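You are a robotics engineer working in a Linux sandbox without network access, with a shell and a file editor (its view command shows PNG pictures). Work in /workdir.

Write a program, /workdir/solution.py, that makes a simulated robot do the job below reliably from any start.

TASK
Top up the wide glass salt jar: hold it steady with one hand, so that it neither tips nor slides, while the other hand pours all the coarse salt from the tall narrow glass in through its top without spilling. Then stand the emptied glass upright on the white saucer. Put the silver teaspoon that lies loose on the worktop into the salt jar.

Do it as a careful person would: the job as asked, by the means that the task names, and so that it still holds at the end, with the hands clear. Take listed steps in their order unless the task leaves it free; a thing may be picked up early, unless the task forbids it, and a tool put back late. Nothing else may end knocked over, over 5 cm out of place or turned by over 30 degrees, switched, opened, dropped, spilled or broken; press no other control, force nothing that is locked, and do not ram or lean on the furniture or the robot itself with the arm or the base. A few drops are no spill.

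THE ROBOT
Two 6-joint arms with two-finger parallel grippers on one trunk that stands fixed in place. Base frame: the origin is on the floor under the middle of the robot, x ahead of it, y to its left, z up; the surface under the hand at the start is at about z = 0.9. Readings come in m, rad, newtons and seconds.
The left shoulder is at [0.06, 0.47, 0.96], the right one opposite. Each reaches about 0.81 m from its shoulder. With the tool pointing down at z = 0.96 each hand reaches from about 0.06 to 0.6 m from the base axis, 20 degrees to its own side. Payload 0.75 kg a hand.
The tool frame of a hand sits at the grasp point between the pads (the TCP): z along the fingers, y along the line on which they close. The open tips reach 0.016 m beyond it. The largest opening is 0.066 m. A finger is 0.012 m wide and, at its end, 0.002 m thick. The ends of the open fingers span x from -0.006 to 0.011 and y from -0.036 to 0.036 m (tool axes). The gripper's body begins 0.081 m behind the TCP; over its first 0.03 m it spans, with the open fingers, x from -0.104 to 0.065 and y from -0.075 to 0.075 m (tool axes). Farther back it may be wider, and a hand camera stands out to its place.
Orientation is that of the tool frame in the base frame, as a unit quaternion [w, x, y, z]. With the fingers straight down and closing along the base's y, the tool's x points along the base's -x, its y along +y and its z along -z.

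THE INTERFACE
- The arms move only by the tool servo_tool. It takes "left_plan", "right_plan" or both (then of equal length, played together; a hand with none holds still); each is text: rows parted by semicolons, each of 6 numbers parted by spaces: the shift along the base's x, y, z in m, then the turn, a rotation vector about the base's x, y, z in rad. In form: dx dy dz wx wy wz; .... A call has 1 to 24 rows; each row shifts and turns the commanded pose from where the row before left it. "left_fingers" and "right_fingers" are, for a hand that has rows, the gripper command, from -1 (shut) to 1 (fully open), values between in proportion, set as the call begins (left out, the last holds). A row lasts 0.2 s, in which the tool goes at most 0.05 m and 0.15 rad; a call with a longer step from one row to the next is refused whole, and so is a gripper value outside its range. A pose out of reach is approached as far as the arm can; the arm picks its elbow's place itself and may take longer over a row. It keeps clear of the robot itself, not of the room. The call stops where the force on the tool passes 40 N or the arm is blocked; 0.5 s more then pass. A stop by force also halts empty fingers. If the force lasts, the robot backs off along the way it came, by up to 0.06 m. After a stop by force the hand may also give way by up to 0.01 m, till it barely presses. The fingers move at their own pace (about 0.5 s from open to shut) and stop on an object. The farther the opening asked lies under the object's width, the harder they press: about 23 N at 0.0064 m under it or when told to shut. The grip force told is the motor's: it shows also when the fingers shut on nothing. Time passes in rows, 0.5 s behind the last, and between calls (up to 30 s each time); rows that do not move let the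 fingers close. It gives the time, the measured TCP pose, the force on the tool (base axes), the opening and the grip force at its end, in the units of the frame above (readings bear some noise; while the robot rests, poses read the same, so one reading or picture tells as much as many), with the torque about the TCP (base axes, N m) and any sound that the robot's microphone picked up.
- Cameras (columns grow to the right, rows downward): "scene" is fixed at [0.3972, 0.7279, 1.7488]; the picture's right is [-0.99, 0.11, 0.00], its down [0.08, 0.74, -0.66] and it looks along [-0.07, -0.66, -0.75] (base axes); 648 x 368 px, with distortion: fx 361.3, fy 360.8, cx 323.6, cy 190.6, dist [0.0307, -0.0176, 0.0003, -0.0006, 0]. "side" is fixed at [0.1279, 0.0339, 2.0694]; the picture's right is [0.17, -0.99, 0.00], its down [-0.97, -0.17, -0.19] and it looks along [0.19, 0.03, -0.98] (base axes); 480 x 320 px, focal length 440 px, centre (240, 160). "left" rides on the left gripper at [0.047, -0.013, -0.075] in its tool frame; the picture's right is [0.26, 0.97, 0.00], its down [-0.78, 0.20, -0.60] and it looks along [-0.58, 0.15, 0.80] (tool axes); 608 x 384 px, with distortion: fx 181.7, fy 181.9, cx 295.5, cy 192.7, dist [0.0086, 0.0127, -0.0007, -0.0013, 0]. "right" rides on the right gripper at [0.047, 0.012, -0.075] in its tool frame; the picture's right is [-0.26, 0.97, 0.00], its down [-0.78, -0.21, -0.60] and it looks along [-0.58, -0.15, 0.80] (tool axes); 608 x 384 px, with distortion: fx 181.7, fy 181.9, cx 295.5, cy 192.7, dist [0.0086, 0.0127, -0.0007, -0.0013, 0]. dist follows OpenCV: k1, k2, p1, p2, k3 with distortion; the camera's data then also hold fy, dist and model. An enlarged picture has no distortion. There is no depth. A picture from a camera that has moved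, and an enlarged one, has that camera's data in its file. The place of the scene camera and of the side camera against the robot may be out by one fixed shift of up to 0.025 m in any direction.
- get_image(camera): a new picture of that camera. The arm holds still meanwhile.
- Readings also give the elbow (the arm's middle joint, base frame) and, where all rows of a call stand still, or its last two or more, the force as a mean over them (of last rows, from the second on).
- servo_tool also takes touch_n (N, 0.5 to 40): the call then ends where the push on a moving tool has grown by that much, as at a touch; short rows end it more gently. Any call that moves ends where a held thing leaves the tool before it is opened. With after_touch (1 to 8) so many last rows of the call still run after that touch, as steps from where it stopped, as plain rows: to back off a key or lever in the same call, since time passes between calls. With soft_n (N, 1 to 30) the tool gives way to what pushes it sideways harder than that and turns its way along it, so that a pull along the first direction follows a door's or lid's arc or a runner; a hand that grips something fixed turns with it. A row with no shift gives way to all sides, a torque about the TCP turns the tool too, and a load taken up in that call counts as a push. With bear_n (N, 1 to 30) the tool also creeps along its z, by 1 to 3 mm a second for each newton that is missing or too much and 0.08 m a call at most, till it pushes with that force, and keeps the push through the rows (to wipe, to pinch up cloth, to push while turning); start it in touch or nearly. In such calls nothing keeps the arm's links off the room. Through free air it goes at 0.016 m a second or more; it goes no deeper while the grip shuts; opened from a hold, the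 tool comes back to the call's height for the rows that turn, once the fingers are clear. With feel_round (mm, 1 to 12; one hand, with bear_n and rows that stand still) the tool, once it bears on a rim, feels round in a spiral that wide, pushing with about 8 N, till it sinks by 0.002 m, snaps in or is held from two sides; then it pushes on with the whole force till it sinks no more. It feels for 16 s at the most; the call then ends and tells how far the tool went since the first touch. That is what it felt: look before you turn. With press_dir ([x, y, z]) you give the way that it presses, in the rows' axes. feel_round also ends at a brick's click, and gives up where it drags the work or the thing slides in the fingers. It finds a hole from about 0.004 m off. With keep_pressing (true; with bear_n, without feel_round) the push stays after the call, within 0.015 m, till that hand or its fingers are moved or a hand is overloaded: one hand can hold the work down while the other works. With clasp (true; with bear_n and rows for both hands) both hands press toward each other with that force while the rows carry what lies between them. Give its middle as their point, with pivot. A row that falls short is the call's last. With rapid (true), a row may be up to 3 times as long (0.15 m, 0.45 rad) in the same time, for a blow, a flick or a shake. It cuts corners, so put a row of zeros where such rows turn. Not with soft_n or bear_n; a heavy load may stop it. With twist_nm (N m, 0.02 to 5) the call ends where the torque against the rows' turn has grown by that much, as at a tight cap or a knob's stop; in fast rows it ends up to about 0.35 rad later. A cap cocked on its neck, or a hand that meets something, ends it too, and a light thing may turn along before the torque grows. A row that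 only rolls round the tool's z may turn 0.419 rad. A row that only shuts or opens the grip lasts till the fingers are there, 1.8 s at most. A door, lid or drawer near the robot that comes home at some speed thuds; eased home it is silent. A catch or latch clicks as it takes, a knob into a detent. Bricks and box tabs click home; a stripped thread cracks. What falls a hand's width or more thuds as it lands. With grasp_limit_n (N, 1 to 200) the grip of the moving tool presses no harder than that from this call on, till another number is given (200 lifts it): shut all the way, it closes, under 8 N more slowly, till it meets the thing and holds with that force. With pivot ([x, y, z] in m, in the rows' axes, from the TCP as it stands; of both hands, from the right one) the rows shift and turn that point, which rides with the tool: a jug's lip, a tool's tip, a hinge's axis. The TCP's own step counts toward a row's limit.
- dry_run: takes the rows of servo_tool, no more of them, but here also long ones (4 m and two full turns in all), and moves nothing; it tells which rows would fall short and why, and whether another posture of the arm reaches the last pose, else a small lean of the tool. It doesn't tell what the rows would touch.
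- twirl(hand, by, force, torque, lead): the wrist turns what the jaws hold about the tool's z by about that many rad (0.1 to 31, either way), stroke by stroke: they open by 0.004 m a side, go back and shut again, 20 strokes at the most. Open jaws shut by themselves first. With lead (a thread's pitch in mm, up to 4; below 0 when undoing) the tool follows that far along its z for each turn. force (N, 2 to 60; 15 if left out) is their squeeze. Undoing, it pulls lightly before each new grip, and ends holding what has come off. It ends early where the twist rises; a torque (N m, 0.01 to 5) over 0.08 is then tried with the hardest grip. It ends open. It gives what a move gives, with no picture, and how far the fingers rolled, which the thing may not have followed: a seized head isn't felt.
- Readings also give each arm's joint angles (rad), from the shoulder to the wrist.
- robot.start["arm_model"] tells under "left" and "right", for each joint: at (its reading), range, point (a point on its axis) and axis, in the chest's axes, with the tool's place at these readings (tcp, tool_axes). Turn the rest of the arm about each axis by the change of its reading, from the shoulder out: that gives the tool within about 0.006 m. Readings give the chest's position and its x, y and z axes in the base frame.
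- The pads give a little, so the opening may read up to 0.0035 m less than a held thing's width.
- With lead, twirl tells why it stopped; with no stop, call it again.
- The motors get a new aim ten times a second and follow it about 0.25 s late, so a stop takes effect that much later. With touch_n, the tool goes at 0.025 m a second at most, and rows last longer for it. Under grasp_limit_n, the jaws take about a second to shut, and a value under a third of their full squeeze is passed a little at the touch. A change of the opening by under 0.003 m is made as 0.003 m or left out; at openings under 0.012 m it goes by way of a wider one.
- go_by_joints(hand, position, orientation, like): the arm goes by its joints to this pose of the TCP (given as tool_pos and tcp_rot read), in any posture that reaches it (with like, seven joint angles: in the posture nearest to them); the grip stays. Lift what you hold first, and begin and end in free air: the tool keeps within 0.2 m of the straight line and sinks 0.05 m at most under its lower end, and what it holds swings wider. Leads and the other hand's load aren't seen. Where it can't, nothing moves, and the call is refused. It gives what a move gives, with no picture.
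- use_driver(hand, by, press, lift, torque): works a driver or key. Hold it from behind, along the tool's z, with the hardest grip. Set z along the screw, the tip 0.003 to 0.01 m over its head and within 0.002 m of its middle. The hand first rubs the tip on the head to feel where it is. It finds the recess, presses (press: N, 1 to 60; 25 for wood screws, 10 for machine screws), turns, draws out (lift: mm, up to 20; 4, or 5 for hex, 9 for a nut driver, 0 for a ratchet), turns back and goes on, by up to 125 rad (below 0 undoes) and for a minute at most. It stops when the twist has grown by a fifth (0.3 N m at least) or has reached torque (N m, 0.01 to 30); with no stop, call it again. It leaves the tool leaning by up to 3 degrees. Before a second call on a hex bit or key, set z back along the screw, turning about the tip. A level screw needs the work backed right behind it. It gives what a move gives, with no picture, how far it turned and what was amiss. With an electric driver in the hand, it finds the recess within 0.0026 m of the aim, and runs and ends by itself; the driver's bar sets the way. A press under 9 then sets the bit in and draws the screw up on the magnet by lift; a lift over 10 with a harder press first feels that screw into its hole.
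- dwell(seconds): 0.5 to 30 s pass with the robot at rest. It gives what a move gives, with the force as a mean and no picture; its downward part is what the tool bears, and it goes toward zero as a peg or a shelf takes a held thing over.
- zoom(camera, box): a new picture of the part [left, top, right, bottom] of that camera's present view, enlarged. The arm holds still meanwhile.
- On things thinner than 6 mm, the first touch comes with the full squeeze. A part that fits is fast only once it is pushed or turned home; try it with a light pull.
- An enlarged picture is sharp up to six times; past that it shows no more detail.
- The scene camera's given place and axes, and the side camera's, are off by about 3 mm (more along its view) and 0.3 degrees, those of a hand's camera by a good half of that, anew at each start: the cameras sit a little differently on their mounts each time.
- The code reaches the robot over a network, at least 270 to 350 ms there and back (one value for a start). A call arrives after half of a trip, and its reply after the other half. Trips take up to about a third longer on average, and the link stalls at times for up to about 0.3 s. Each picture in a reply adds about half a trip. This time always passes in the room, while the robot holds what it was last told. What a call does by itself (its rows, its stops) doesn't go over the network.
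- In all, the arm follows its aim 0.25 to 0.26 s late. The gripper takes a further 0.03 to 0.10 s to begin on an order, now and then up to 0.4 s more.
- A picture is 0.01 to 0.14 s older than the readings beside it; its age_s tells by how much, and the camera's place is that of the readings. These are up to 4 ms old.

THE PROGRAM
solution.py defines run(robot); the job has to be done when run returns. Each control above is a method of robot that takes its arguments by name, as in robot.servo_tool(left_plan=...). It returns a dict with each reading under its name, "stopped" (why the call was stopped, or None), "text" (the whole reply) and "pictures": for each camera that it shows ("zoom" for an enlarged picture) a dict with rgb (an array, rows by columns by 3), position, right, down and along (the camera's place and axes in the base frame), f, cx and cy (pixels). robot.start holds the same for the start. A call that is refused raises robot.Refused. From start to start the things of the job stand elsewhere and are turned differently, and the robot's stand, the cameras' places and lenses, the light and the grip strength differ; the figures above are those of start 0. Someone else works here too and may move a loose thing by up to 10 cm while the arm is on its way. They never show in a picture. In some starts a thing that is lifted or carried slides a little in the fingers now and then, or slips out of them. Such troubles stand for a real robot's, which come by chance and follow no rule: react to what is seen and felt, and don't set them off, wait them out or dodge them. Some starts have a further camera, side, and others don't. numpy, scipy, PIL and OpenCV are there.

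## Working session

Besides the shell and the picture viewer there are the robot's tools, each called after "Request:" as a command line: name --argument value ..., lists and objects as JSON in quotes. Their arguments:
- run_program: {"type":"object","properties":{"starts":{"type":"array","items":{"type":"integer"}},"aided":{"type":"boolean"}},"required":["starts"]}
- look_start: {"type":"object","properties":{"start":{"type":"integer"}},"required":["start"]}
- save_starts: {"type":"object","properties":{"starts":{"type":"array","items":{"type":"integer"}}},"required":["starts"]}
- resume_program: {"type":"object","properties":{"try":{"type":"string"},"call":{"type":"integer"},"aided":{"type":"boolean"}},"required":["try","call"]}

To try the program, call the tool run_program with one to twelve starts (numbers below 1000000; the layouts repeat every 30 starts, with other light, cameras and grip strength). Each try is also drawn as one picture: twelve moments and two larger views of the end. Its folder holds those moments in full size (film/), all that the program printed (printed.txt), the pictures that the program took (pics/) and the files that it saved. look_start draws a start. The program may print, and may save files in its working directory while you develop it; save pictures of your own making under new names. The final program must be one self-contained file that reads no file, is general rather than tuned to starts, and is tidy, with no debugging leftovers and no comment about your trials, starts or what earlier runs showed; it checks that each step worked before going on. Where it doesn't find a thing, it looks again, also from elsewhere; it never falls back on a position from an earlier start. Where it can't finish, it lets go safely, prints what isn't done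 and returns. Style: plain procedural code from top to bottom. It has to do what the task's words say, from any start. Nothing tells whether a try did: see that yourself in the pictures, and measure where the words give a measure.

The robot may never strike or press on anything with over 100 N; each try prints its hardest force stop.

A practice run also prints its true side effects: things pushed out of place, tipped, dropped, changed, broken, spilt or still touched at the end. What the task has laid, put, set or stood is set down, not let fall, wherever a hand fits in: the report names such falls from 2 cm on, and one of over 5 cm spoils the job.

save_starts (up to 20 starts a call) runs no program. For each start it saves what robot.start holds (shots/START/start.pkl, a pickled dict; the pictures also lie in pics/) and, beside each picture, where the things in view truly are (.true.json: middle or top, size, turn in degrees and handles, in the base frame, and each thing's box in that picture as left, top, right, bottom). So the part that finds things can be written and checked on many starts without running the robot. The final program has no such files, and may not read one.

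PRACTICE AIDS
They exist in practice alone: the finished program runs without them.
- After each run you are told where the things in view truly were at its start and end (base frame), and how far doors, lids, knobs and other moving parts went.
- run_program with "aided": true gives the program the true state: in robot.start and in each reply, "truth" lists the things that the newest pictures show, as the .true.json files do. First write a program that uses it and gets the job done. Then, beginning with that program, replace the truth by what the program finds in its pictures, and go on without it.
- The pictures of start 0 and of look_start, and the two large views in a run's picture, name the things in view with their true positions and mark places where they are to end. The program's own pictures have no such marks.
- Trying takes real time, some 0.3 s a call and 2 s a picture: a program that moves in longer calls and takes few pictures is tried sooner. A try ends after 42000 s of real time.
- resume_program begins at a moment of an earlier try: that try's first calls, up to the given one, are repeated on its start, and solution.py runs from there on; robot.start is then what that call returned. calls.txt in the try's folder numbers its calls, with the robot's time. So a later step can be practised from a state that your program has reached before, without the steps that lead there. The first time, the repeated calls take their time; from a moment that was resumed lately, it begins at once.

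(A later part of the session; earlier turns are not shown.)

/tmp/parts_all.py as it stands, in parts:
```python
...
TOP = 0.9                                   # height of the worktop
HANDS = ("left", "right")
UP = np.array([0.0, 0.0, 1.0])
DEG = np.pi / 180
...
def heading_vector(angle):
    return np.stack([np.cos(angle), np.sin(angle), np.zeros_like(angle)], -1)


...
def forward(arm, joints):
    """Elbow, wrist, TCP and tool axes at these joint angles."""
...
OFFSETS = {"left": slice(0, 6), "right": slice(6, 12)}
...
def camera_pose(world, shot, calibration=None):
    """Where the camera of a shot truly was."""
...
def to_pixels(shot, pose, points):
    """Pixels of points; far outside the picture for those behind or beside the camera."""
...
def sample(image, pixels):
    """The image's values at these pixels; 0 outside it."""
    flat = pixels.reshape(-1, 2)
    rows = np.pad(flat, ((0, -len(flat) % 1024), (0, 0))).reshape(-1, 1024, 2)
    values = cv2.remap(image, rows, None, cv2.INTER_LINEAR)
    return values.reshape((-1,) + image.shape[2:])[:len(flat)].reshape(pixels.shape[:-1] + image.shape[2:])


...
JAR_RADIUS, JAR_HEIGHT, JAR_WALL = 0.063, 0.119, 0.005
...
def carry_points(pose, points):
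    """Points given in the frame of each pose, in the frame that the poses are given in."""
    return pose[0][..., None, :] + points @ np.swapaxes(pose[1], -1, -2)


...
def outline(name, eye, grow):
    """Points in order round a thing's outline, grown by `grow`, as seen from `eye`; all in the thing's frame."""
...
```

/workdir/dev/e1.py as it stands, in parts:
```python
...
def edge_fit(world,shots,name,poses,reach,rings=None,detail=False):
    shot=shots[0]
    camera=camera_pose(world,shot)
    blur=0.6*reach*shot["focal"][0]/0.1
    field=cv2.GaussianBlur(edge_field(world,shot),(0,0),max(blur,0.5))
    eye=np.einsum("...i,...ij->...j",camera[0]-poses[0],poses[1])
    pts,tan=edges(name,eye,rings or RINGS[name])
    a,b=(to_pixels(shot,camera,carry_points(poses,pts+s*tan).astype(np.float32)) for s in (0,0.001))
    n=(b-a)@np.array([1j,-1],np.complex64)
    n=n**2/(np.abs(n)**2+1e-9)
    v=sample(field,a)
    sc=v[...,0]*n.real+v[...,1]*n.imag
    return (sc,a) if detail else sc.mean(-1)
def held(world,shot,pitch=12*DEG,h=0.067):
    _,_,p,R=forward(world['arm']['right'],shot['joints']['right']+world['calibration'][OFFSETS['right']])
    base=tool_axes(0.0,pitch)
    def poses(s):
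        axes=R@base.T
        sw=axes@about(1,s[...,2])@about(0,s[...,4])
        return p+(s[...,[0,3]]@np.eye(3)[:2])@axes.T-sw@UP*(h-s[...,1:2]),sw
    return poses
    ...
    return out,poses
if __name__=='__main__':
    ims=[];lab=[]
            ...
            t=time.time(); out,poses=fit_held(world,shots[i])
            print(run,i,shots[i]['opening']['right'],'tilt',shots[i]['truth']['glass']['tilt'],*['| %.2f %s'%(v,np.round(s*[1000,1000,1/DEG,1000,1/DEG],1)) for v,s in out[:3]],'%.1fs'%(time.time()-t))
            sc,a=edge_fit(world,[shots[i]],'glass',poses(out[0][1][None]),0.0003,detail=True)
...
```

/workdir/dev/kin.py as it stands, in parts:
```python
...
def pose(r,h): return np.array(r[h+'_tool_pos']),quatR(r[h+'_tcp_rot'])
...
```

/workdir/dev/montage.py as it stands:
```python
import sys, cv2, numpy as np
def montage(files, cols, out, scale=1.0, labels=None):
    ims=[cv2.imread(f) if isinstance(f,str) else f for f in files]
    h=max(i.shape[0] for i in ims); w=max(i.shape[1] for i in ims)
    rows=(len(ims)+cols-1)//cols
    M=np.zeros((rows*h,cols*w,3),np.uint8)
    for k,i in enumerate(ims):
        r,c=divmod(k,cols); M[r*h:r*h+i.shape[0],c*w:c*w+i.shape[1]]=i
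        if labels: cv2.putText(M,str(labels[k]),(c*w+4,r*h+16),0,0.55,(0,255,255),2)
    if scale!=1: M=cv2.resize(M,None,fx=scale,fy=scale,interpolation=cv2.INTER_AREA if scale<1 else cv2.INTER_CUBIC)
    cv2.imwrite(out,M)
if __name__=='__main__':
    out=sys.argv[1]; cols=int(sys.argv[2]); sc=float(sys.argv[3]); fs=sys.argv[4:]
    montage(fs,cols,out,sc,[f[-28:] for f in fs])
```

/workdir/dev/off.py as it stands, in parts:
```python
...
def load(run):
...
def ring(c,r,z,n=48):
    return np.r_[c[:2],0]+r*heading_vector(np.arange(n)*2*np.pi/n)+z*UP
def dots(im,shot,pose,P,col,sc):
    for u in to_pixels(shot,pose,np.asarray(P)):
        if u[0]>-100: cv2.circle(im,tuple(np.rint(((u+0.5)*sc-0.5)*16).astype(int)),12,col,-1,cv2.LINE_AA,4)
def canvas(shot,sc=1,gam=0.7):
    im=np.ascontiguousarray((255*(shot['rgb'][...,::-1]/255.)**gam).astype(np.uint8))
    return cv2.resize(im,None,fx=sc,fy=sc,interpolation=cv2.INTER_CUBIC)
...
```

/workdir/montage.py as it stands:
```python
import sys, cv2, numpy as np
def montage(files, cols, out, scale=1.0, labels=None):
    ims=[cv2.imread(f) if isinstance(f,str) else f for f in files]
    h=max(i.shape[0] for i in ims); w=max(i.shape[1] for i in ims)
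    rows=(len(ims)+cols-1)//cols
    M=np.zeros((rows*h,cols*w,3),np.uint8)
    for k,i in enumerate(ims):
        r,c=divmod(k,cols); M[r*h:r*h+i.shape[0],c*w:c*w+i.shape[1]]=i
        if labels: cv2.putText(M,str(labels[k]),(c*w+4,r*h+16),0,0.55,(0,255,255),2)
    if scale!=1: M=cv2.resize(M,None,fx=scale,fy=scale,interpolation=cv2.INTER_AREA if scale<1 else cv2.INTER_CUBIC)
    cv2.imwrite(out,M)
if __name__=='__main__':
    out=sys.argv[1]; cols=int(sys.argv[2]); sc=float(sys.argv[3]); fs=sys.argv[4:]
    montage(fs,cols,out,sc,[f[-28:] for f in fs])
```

View /workdir/v/m1.png

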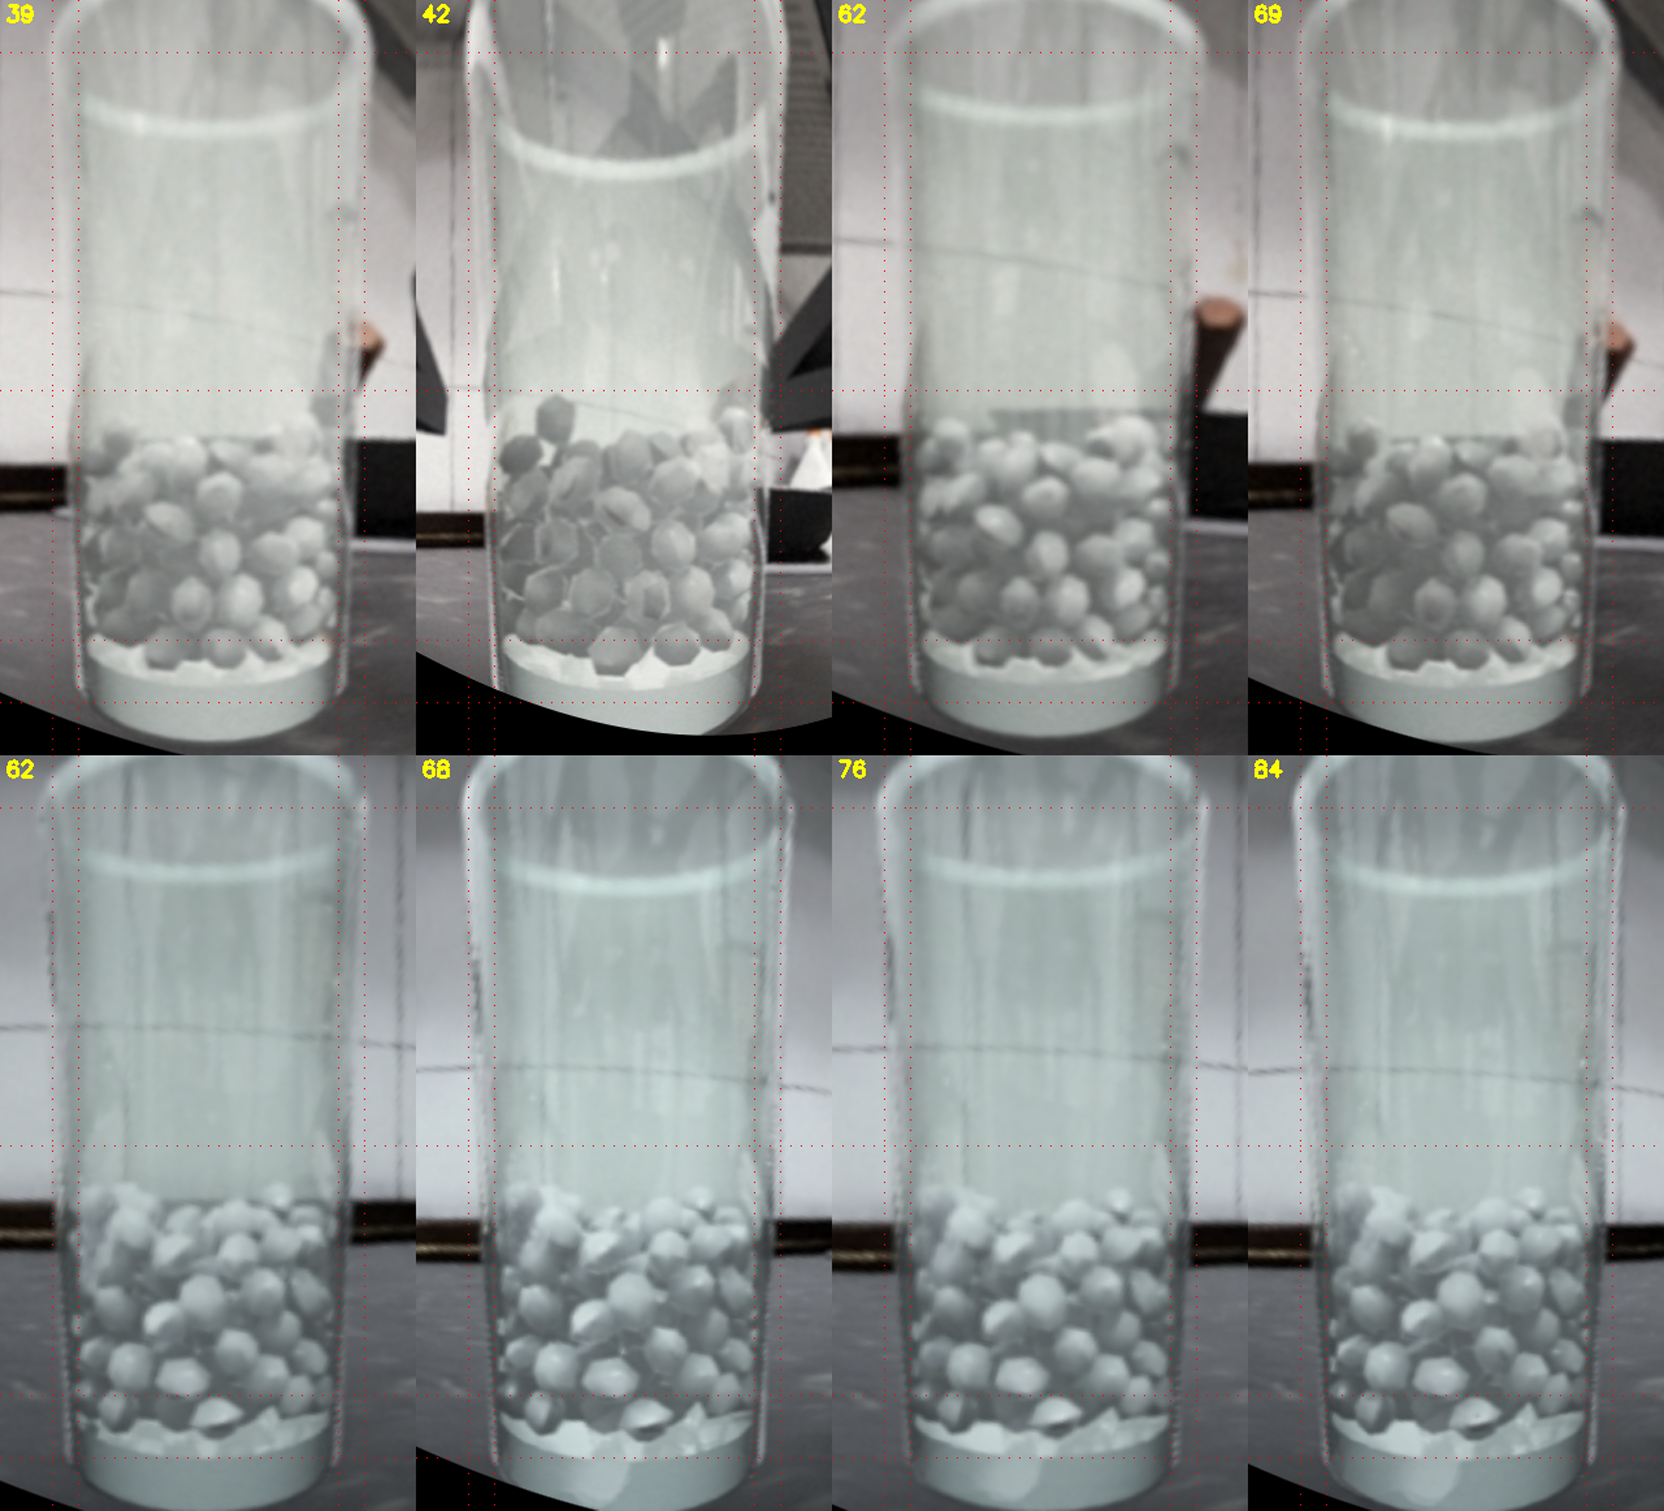

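```bash
cd /workdir/dev && python3 - <<'E'
from off import *
ims=[];lab=[]
for run,idx in (('006_start1',[39,45,76,90,111,119]),('007_start1',[100,109,122]),('007_start3',[118,128,141])):
    L,world,shots=load(run)
    for i in idx:
        l=np.log(cv2.GaussianBlur(shots[i]['rgb'].astype(np.float32),(0,0),1.0)+12)
        t=l[...,1]-0.7*l[...,0]-0.3*l[...,2]; t-=np.median(t)
        ims.append(cv2.cvtColor(np.clip(100+t*2000,0,255).astype(np.uint8),cv2.COLOR_GRAY2BGR)[:,100:520]); lab.append(i)
montage(ims,4,'/workdir/v/m1.png',1,lab)
E
```

```text
(no output)
```

View /workdir/v/m1.png

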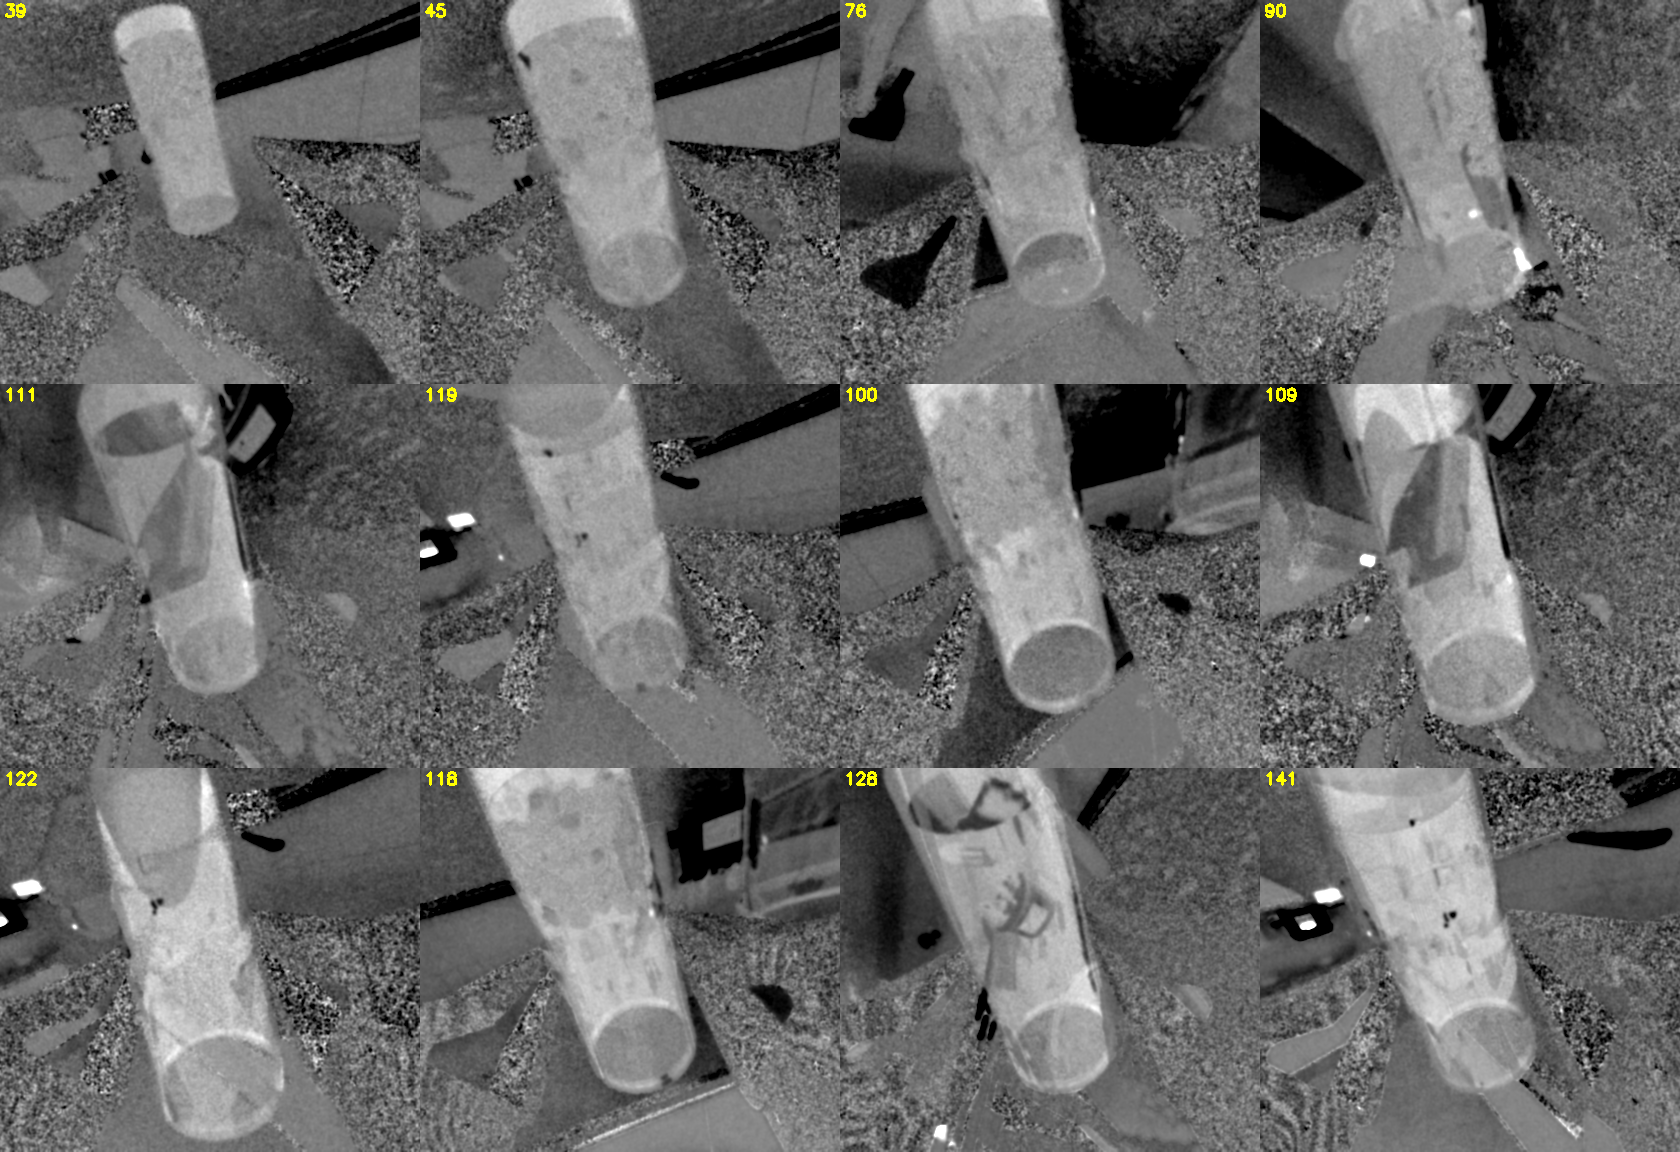

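```bash
cd /workdir/dev && cat > e3.py <<'E'
from off import *
from e1 import held
az=np.arange(32)*2*np.pi/32
def channels(shot):
    l=np.log(shot['rgb'].astype(np.float32)+np.float32(30))
    return np.dstack([shot['light']/0.08,l@np.array([-0.7,1,-0.3],np.float32)/0.012])
def glass_fit(world,shots,name,poses,reach,detail=False,foot=0.0245,top=0.029):
    shot=shots[0]
    camera=camera_pose(world,shot)
    if 'ch' not in shot: shot['ch']=channels(shot)
    reach=max(reach,0.0022)
    im=cv2.GaussianBlur(shot['ch'],(0,0),0.2*reach*shot['focal'][0]/0.1)
    eye=np.einsum("...i,...ij->...j",camera[0]-poses[0],poses[1])
    px=lambda P: to_pixels(shot,camera,carry_points(poses,P).astype(np.float32))
    side=np.arctan2(eye[...,1:2],eye[...,:1])+np.repeat([-1,1],16)*np.arccos(np.minimum(0.028/np.hypot(eye[...,:1],eye[...,1:2]),1))
    share=np.tile(np.linspace(0.03,0.97,16),2)[:,None]
    a,b=(px((foot+g+share*(top-foot))*heading_vector(side)+share*0.125*UP) for g in (-reach,reach))
    A,B=sample(im,a)[...,1],sample(im,b)[...,1]
    wall=np.tanh(A-B)*((A!=0)&(B!=0))
    rim=0.0295*heading_vector(az)+0.1235*UP
    out=np.cross(heading_vector(az+np.pi/2),rim-eye[...,None,:]); out*=reach/np.linalg.norm(out,axis=-1,keepdims=True)
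    c=px(rim); m=sample(im,c)
    ridge=np.tanh(np.minimum(m-sample(im,px(rim+out)),m-sample(im,px(rim-out))))@[0.65,0.35]
    if detail: return np.concatenate([wall,ridge],-1),np.concatenate([(a+b)/2,c],-2)
    return 0.5*wall.mean(-1)+0.5*ridge.mean(-1)
def fit_held(world,shot,**kw):
    poses=held(world,shot)
    g=np.stack(np.meshgrid(np.arange(-0.024,0.022,0.002),np.arange(-0.024,0.025,0.002),np.arange(-36,37,3)*DEG,[0],[0]),-1).reshape(-1,5)
    f=glass_fit(world,[shot],'glass',poses(g),0.004,**kw)
    out=[]
    for _ in range(4):
        s=g[f.argmax()]; f[(np.abs(g-s)<[0.005,0.005,0.1,1,1]).all(1)]=-1
        grid=np.stack(np.meshgrid(*[st*np.arange(-1,2) for st in (0.001,0.001,0.02,0.0007,0.012)]),-1).reshape(-1,5)
        for scale in (1,1,1,0.6,0.6,0.6,0.3,0.3):
            c=s+scale*grid; v=glass_fit(world,[shot],'glass',poses(c),scale*0.003,**kw); s=c[v.argmax()]
        out.append((v.max(),s))
    out.sort(key=lambda o:-o[0])
    return out,poses
if __name__=='__main__':
    ims=[];lab=[]
    for run,idx in (('006_start1',[42,45,76,90,111,119]),('007_start1',[100,109,122]),('007_start3',[118,128,141])):
        L,world,shots=load(run)
        for i in idx:
            t=time.time(); out,poses=fit_held(world,shots[i])
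            print(run,i,shots[i]['opening']['right'],'tilt',shots[i]['truth']['glass']['tilt'],*['| %.2f %s'%(v,np.round(s*[1000,1000,1/DEG,1000,1/DEG],1)) for v,s in out[:3]],'%.1fs'%(time.time()-t))
            sc,a=glass_fit(world,[shots[i]],'glass',poses(out[0][1][None]),0.0003,detail=True)
            im=canvas(shots[i],1.25,0.9)
            for u,v in zip(a[0],sc[0]): cv2.circle(im,tuple(np.rint((u+0.5)*1.25-0.5).astype(int)),2,(0,200,0) if v>0.25 else (0,0,255),-1)
            ims.append(im[:,200:520]); lab.append(i)
    montage(ims,6,'/workdir/v/m1.png',1,lab)
E
python3 e3.py
```

```text
006_start1 42 0.066 tilt 0 | 0.77 [ 5.3  0.5 -0.  -2.7 -0.1] | 0.77 [ 5.4  0.4 -0.3 -2.7 -0.1] | 0.70 [ 5.3  3.6  2.4 -2.5  1. ] 0.4s
006_start1 45 0.0549 tilt 0 | 0.74 [ 6.   1.6 -0.4  0.8 -0.1] | 0.74 [ 6.6  2.6 -0.2  0.7 -0.1] | 0.74 [ 5.9  1.1 -0.7  0.9  0. ] 0.4s
006_start1 76 0.0539 tilt 40 | 0.51 [ 6.5 -0.1 -2.3 -1.  -0.3] | 0.51 [ 6.7  0.  -2.3 -1.1 -0.4] | 0.51 [ 8.7  0.1 -3.7 -2.3 -1.5] 0.4s
006_start1 90 0.0539 tilt 85 | 0.46 [ 2.4 -3.7 -2.7 -1.7 -0.4] | 0.44 [5.3 6.7 3.5 0.  1.1] | 0.42 [ 6.4  2.9 -0.8  0.3  0.6] 0.4s
006_start1 111 0.0539 tilt 129 | 0.60 [ 3.8  1.6  0.5 -2.9 -1.2] | 0.60 [ 3.9  1.8  0.5 -2.9 -1. ] | 0.51 [ 4.4 -2.3 -3.7 -2.1 -0.7] 0.4s
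006_start1 119 0.0539 tilt 1 | 0.57 [ 4.3  4.4  1.2  0.9 -0.2] | 0.57 [4.1 4.3 1.5 0.9 0. ] | 0.56 [ 4.5  2.6 -0.3  1.4  0.4] 0.4s
007_start1 100 0.0524 tilt 4 | 0.77 [-3.3 -2.  -3.4  0.7 -0.3] | 0.77 [-3.3 -2.  -3.4  0.8 -0.4] | 0.76 [-3.1 -1.4 -3.   0.7 -0.2] 0.3s
007_start1 109 0.0521 tilt 120 | 0.63 [-4.3 -3.4 -9.5 -0.9 -0.7] | 0.63 [-4.6 -3.5 -9.2 -0.8 -0.7] | 0.63 [-4.  -3.1 -9.6 -0.7 -0.5] 0.4s
007_start1 122 0.0512 tilt 22 | 0.53 [ -9.    1.2 -14.8   0.7   0.3] | 0.53 [ -8.9   1.2 -14.9   0.7   0.3] | 0.46 [ -7.6  -0.6 -18.4  -0.3  -0.7] 0.4s
007_start3 118 0.0529 tilt 1 | 0.72 [-2.5  1.3  3.   0.9 -2.1] | 0.71 [-2.4  1.8  3.1  0.8 -2. ] | 0.47 [-3.  -9.2 -6.6  0.3 -2.4] 0.4s
007_start3 128 0.0527 tilt 132 | 0.57 [-1.5 -0.5  1.3  0.1 -1.5] | 0.56 [-1.5 -0.4  1.3  0.3 -1.4] | 0.55 [-1.7 -0.2  1.6 -1.8 -2.9] 0.4s
007_start3 141 0.0527 tilt 3 | 0.67 [-0.9 -2.1 -1.5 -1.2 -2.1] | 0.67 [-1.3 -2.6 -1.3 -0.9 -1.9] | 0.67 [-1.5 -1.4 -0.2 -1.3 -2.2] 0.4s
```

View /workdir/v/m1.png

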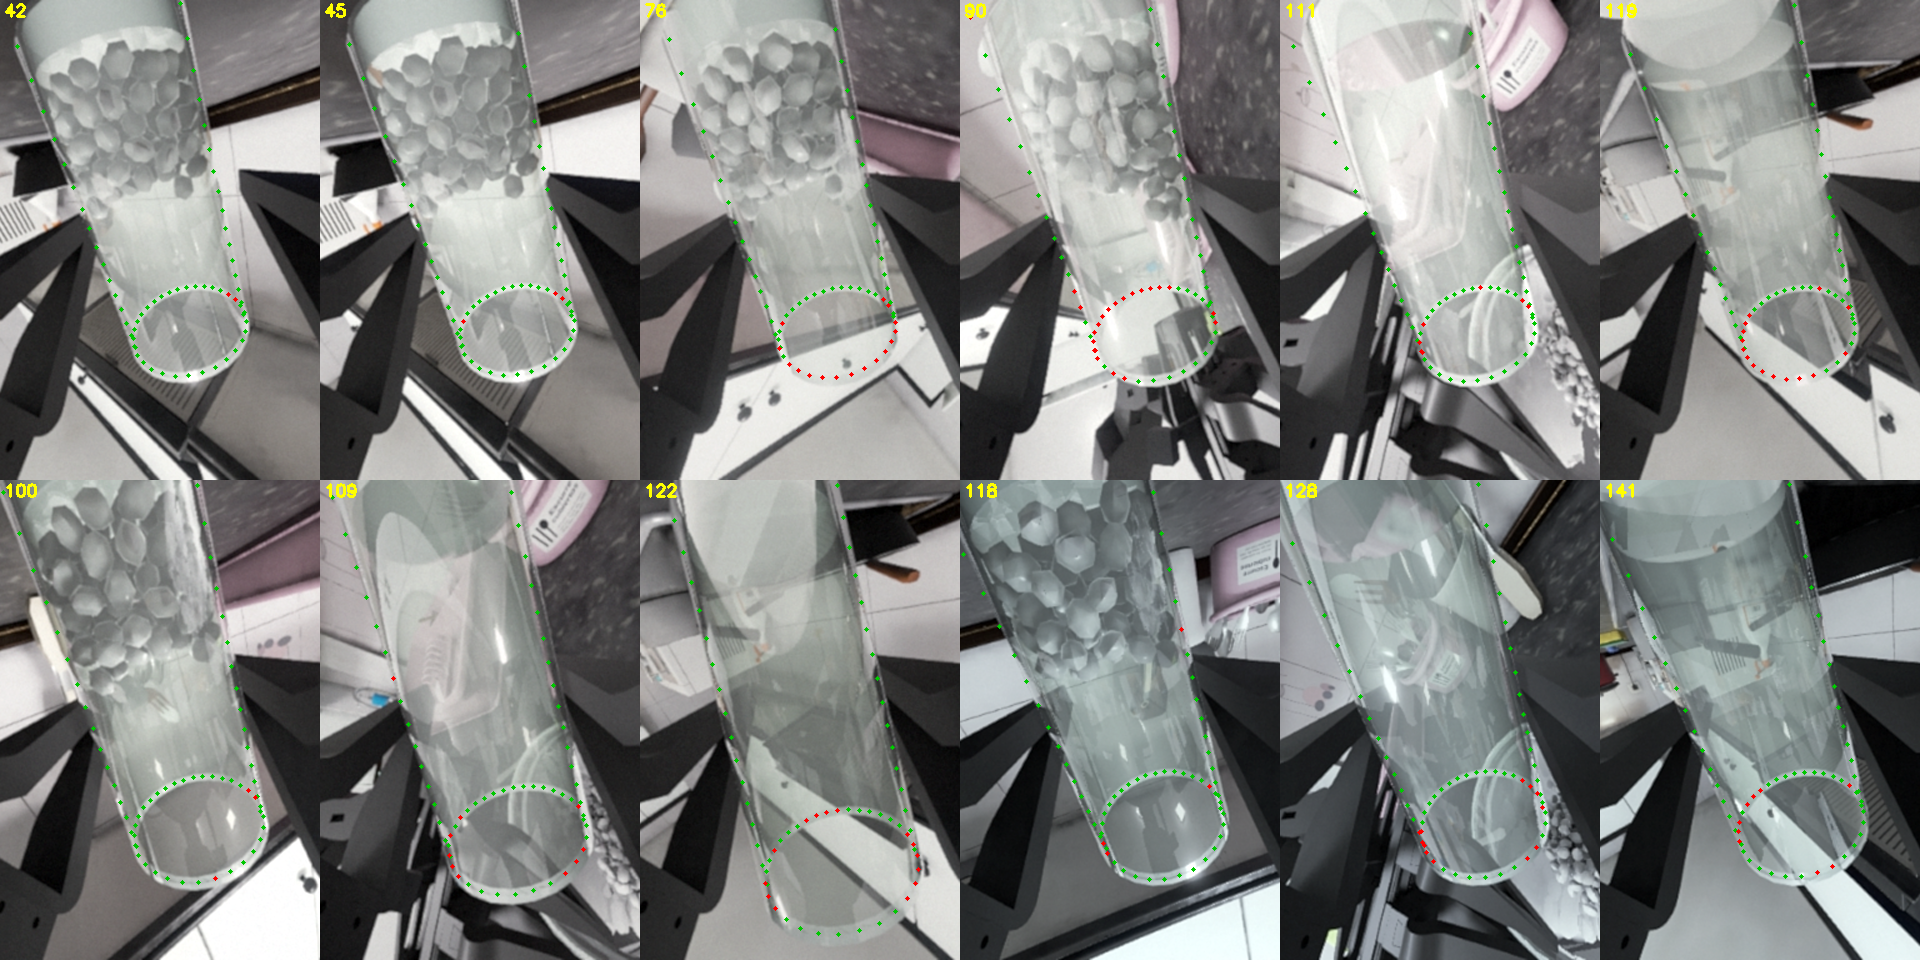

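```bash
cd /workdir/dev && cat > est.py <<'E'
from off import *
def draw_est(world,shot,things,sc=1,gam=0.8):
    im=canvas(shot,sc,gam); pose=camera_pose(world,shot)
    for name,(p,R) in things.items():
        eye=(pose[0]-p)@R
        dots(im,shot,pose,carry_points((p,R),outline(name,eye,0)),(0,0,255),sc)
        if name=='jar': dots(im,shot,pose,np.vstack([ring(p,r,TOP+JAR_HEIGHT) for r in (0.063,0.058)]),(255,0,0),sc)
    for h in HANDS:
        _,_,p,R=forward(world['arm'][h],shot['joints'][h]+world['calibration'][OFFSETS[h]]); g=shot['opening'][h]/2+0.001
        dots(im,shot,pose,carry_points((p,R),np.array([[x,s*g,0.016] for x in (-0.004,0.007) for s in (-1,1)])),(0,255,0),sc)
    return im
def after(L,i):
    j=i+1
    while j<len(L)-1 and L[j][0]!='servo_tool': j+=1
    return L[j-1][3]['things'] if L[j-1][3] else {}
if __name__=='__main__':
    ims=[];lab=[]
    for spec in sys.argv[3:]:
        run,idx=spec.split(':'); L,world,shots=load(run)
        for i in map(int,idx.split(',')):
            ims.append(draw_est(world,shots[i],after(L,i),float(sys.argv[2]))); lab.append(i)
    montage(ims,int(sys.argv[1]),'/workdir/v/m1.png',1,lab)
E
python3 est.py 2 1.5 007_start1:85,95 007_start3:97,112,170,176
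```

```text
(no output)
```

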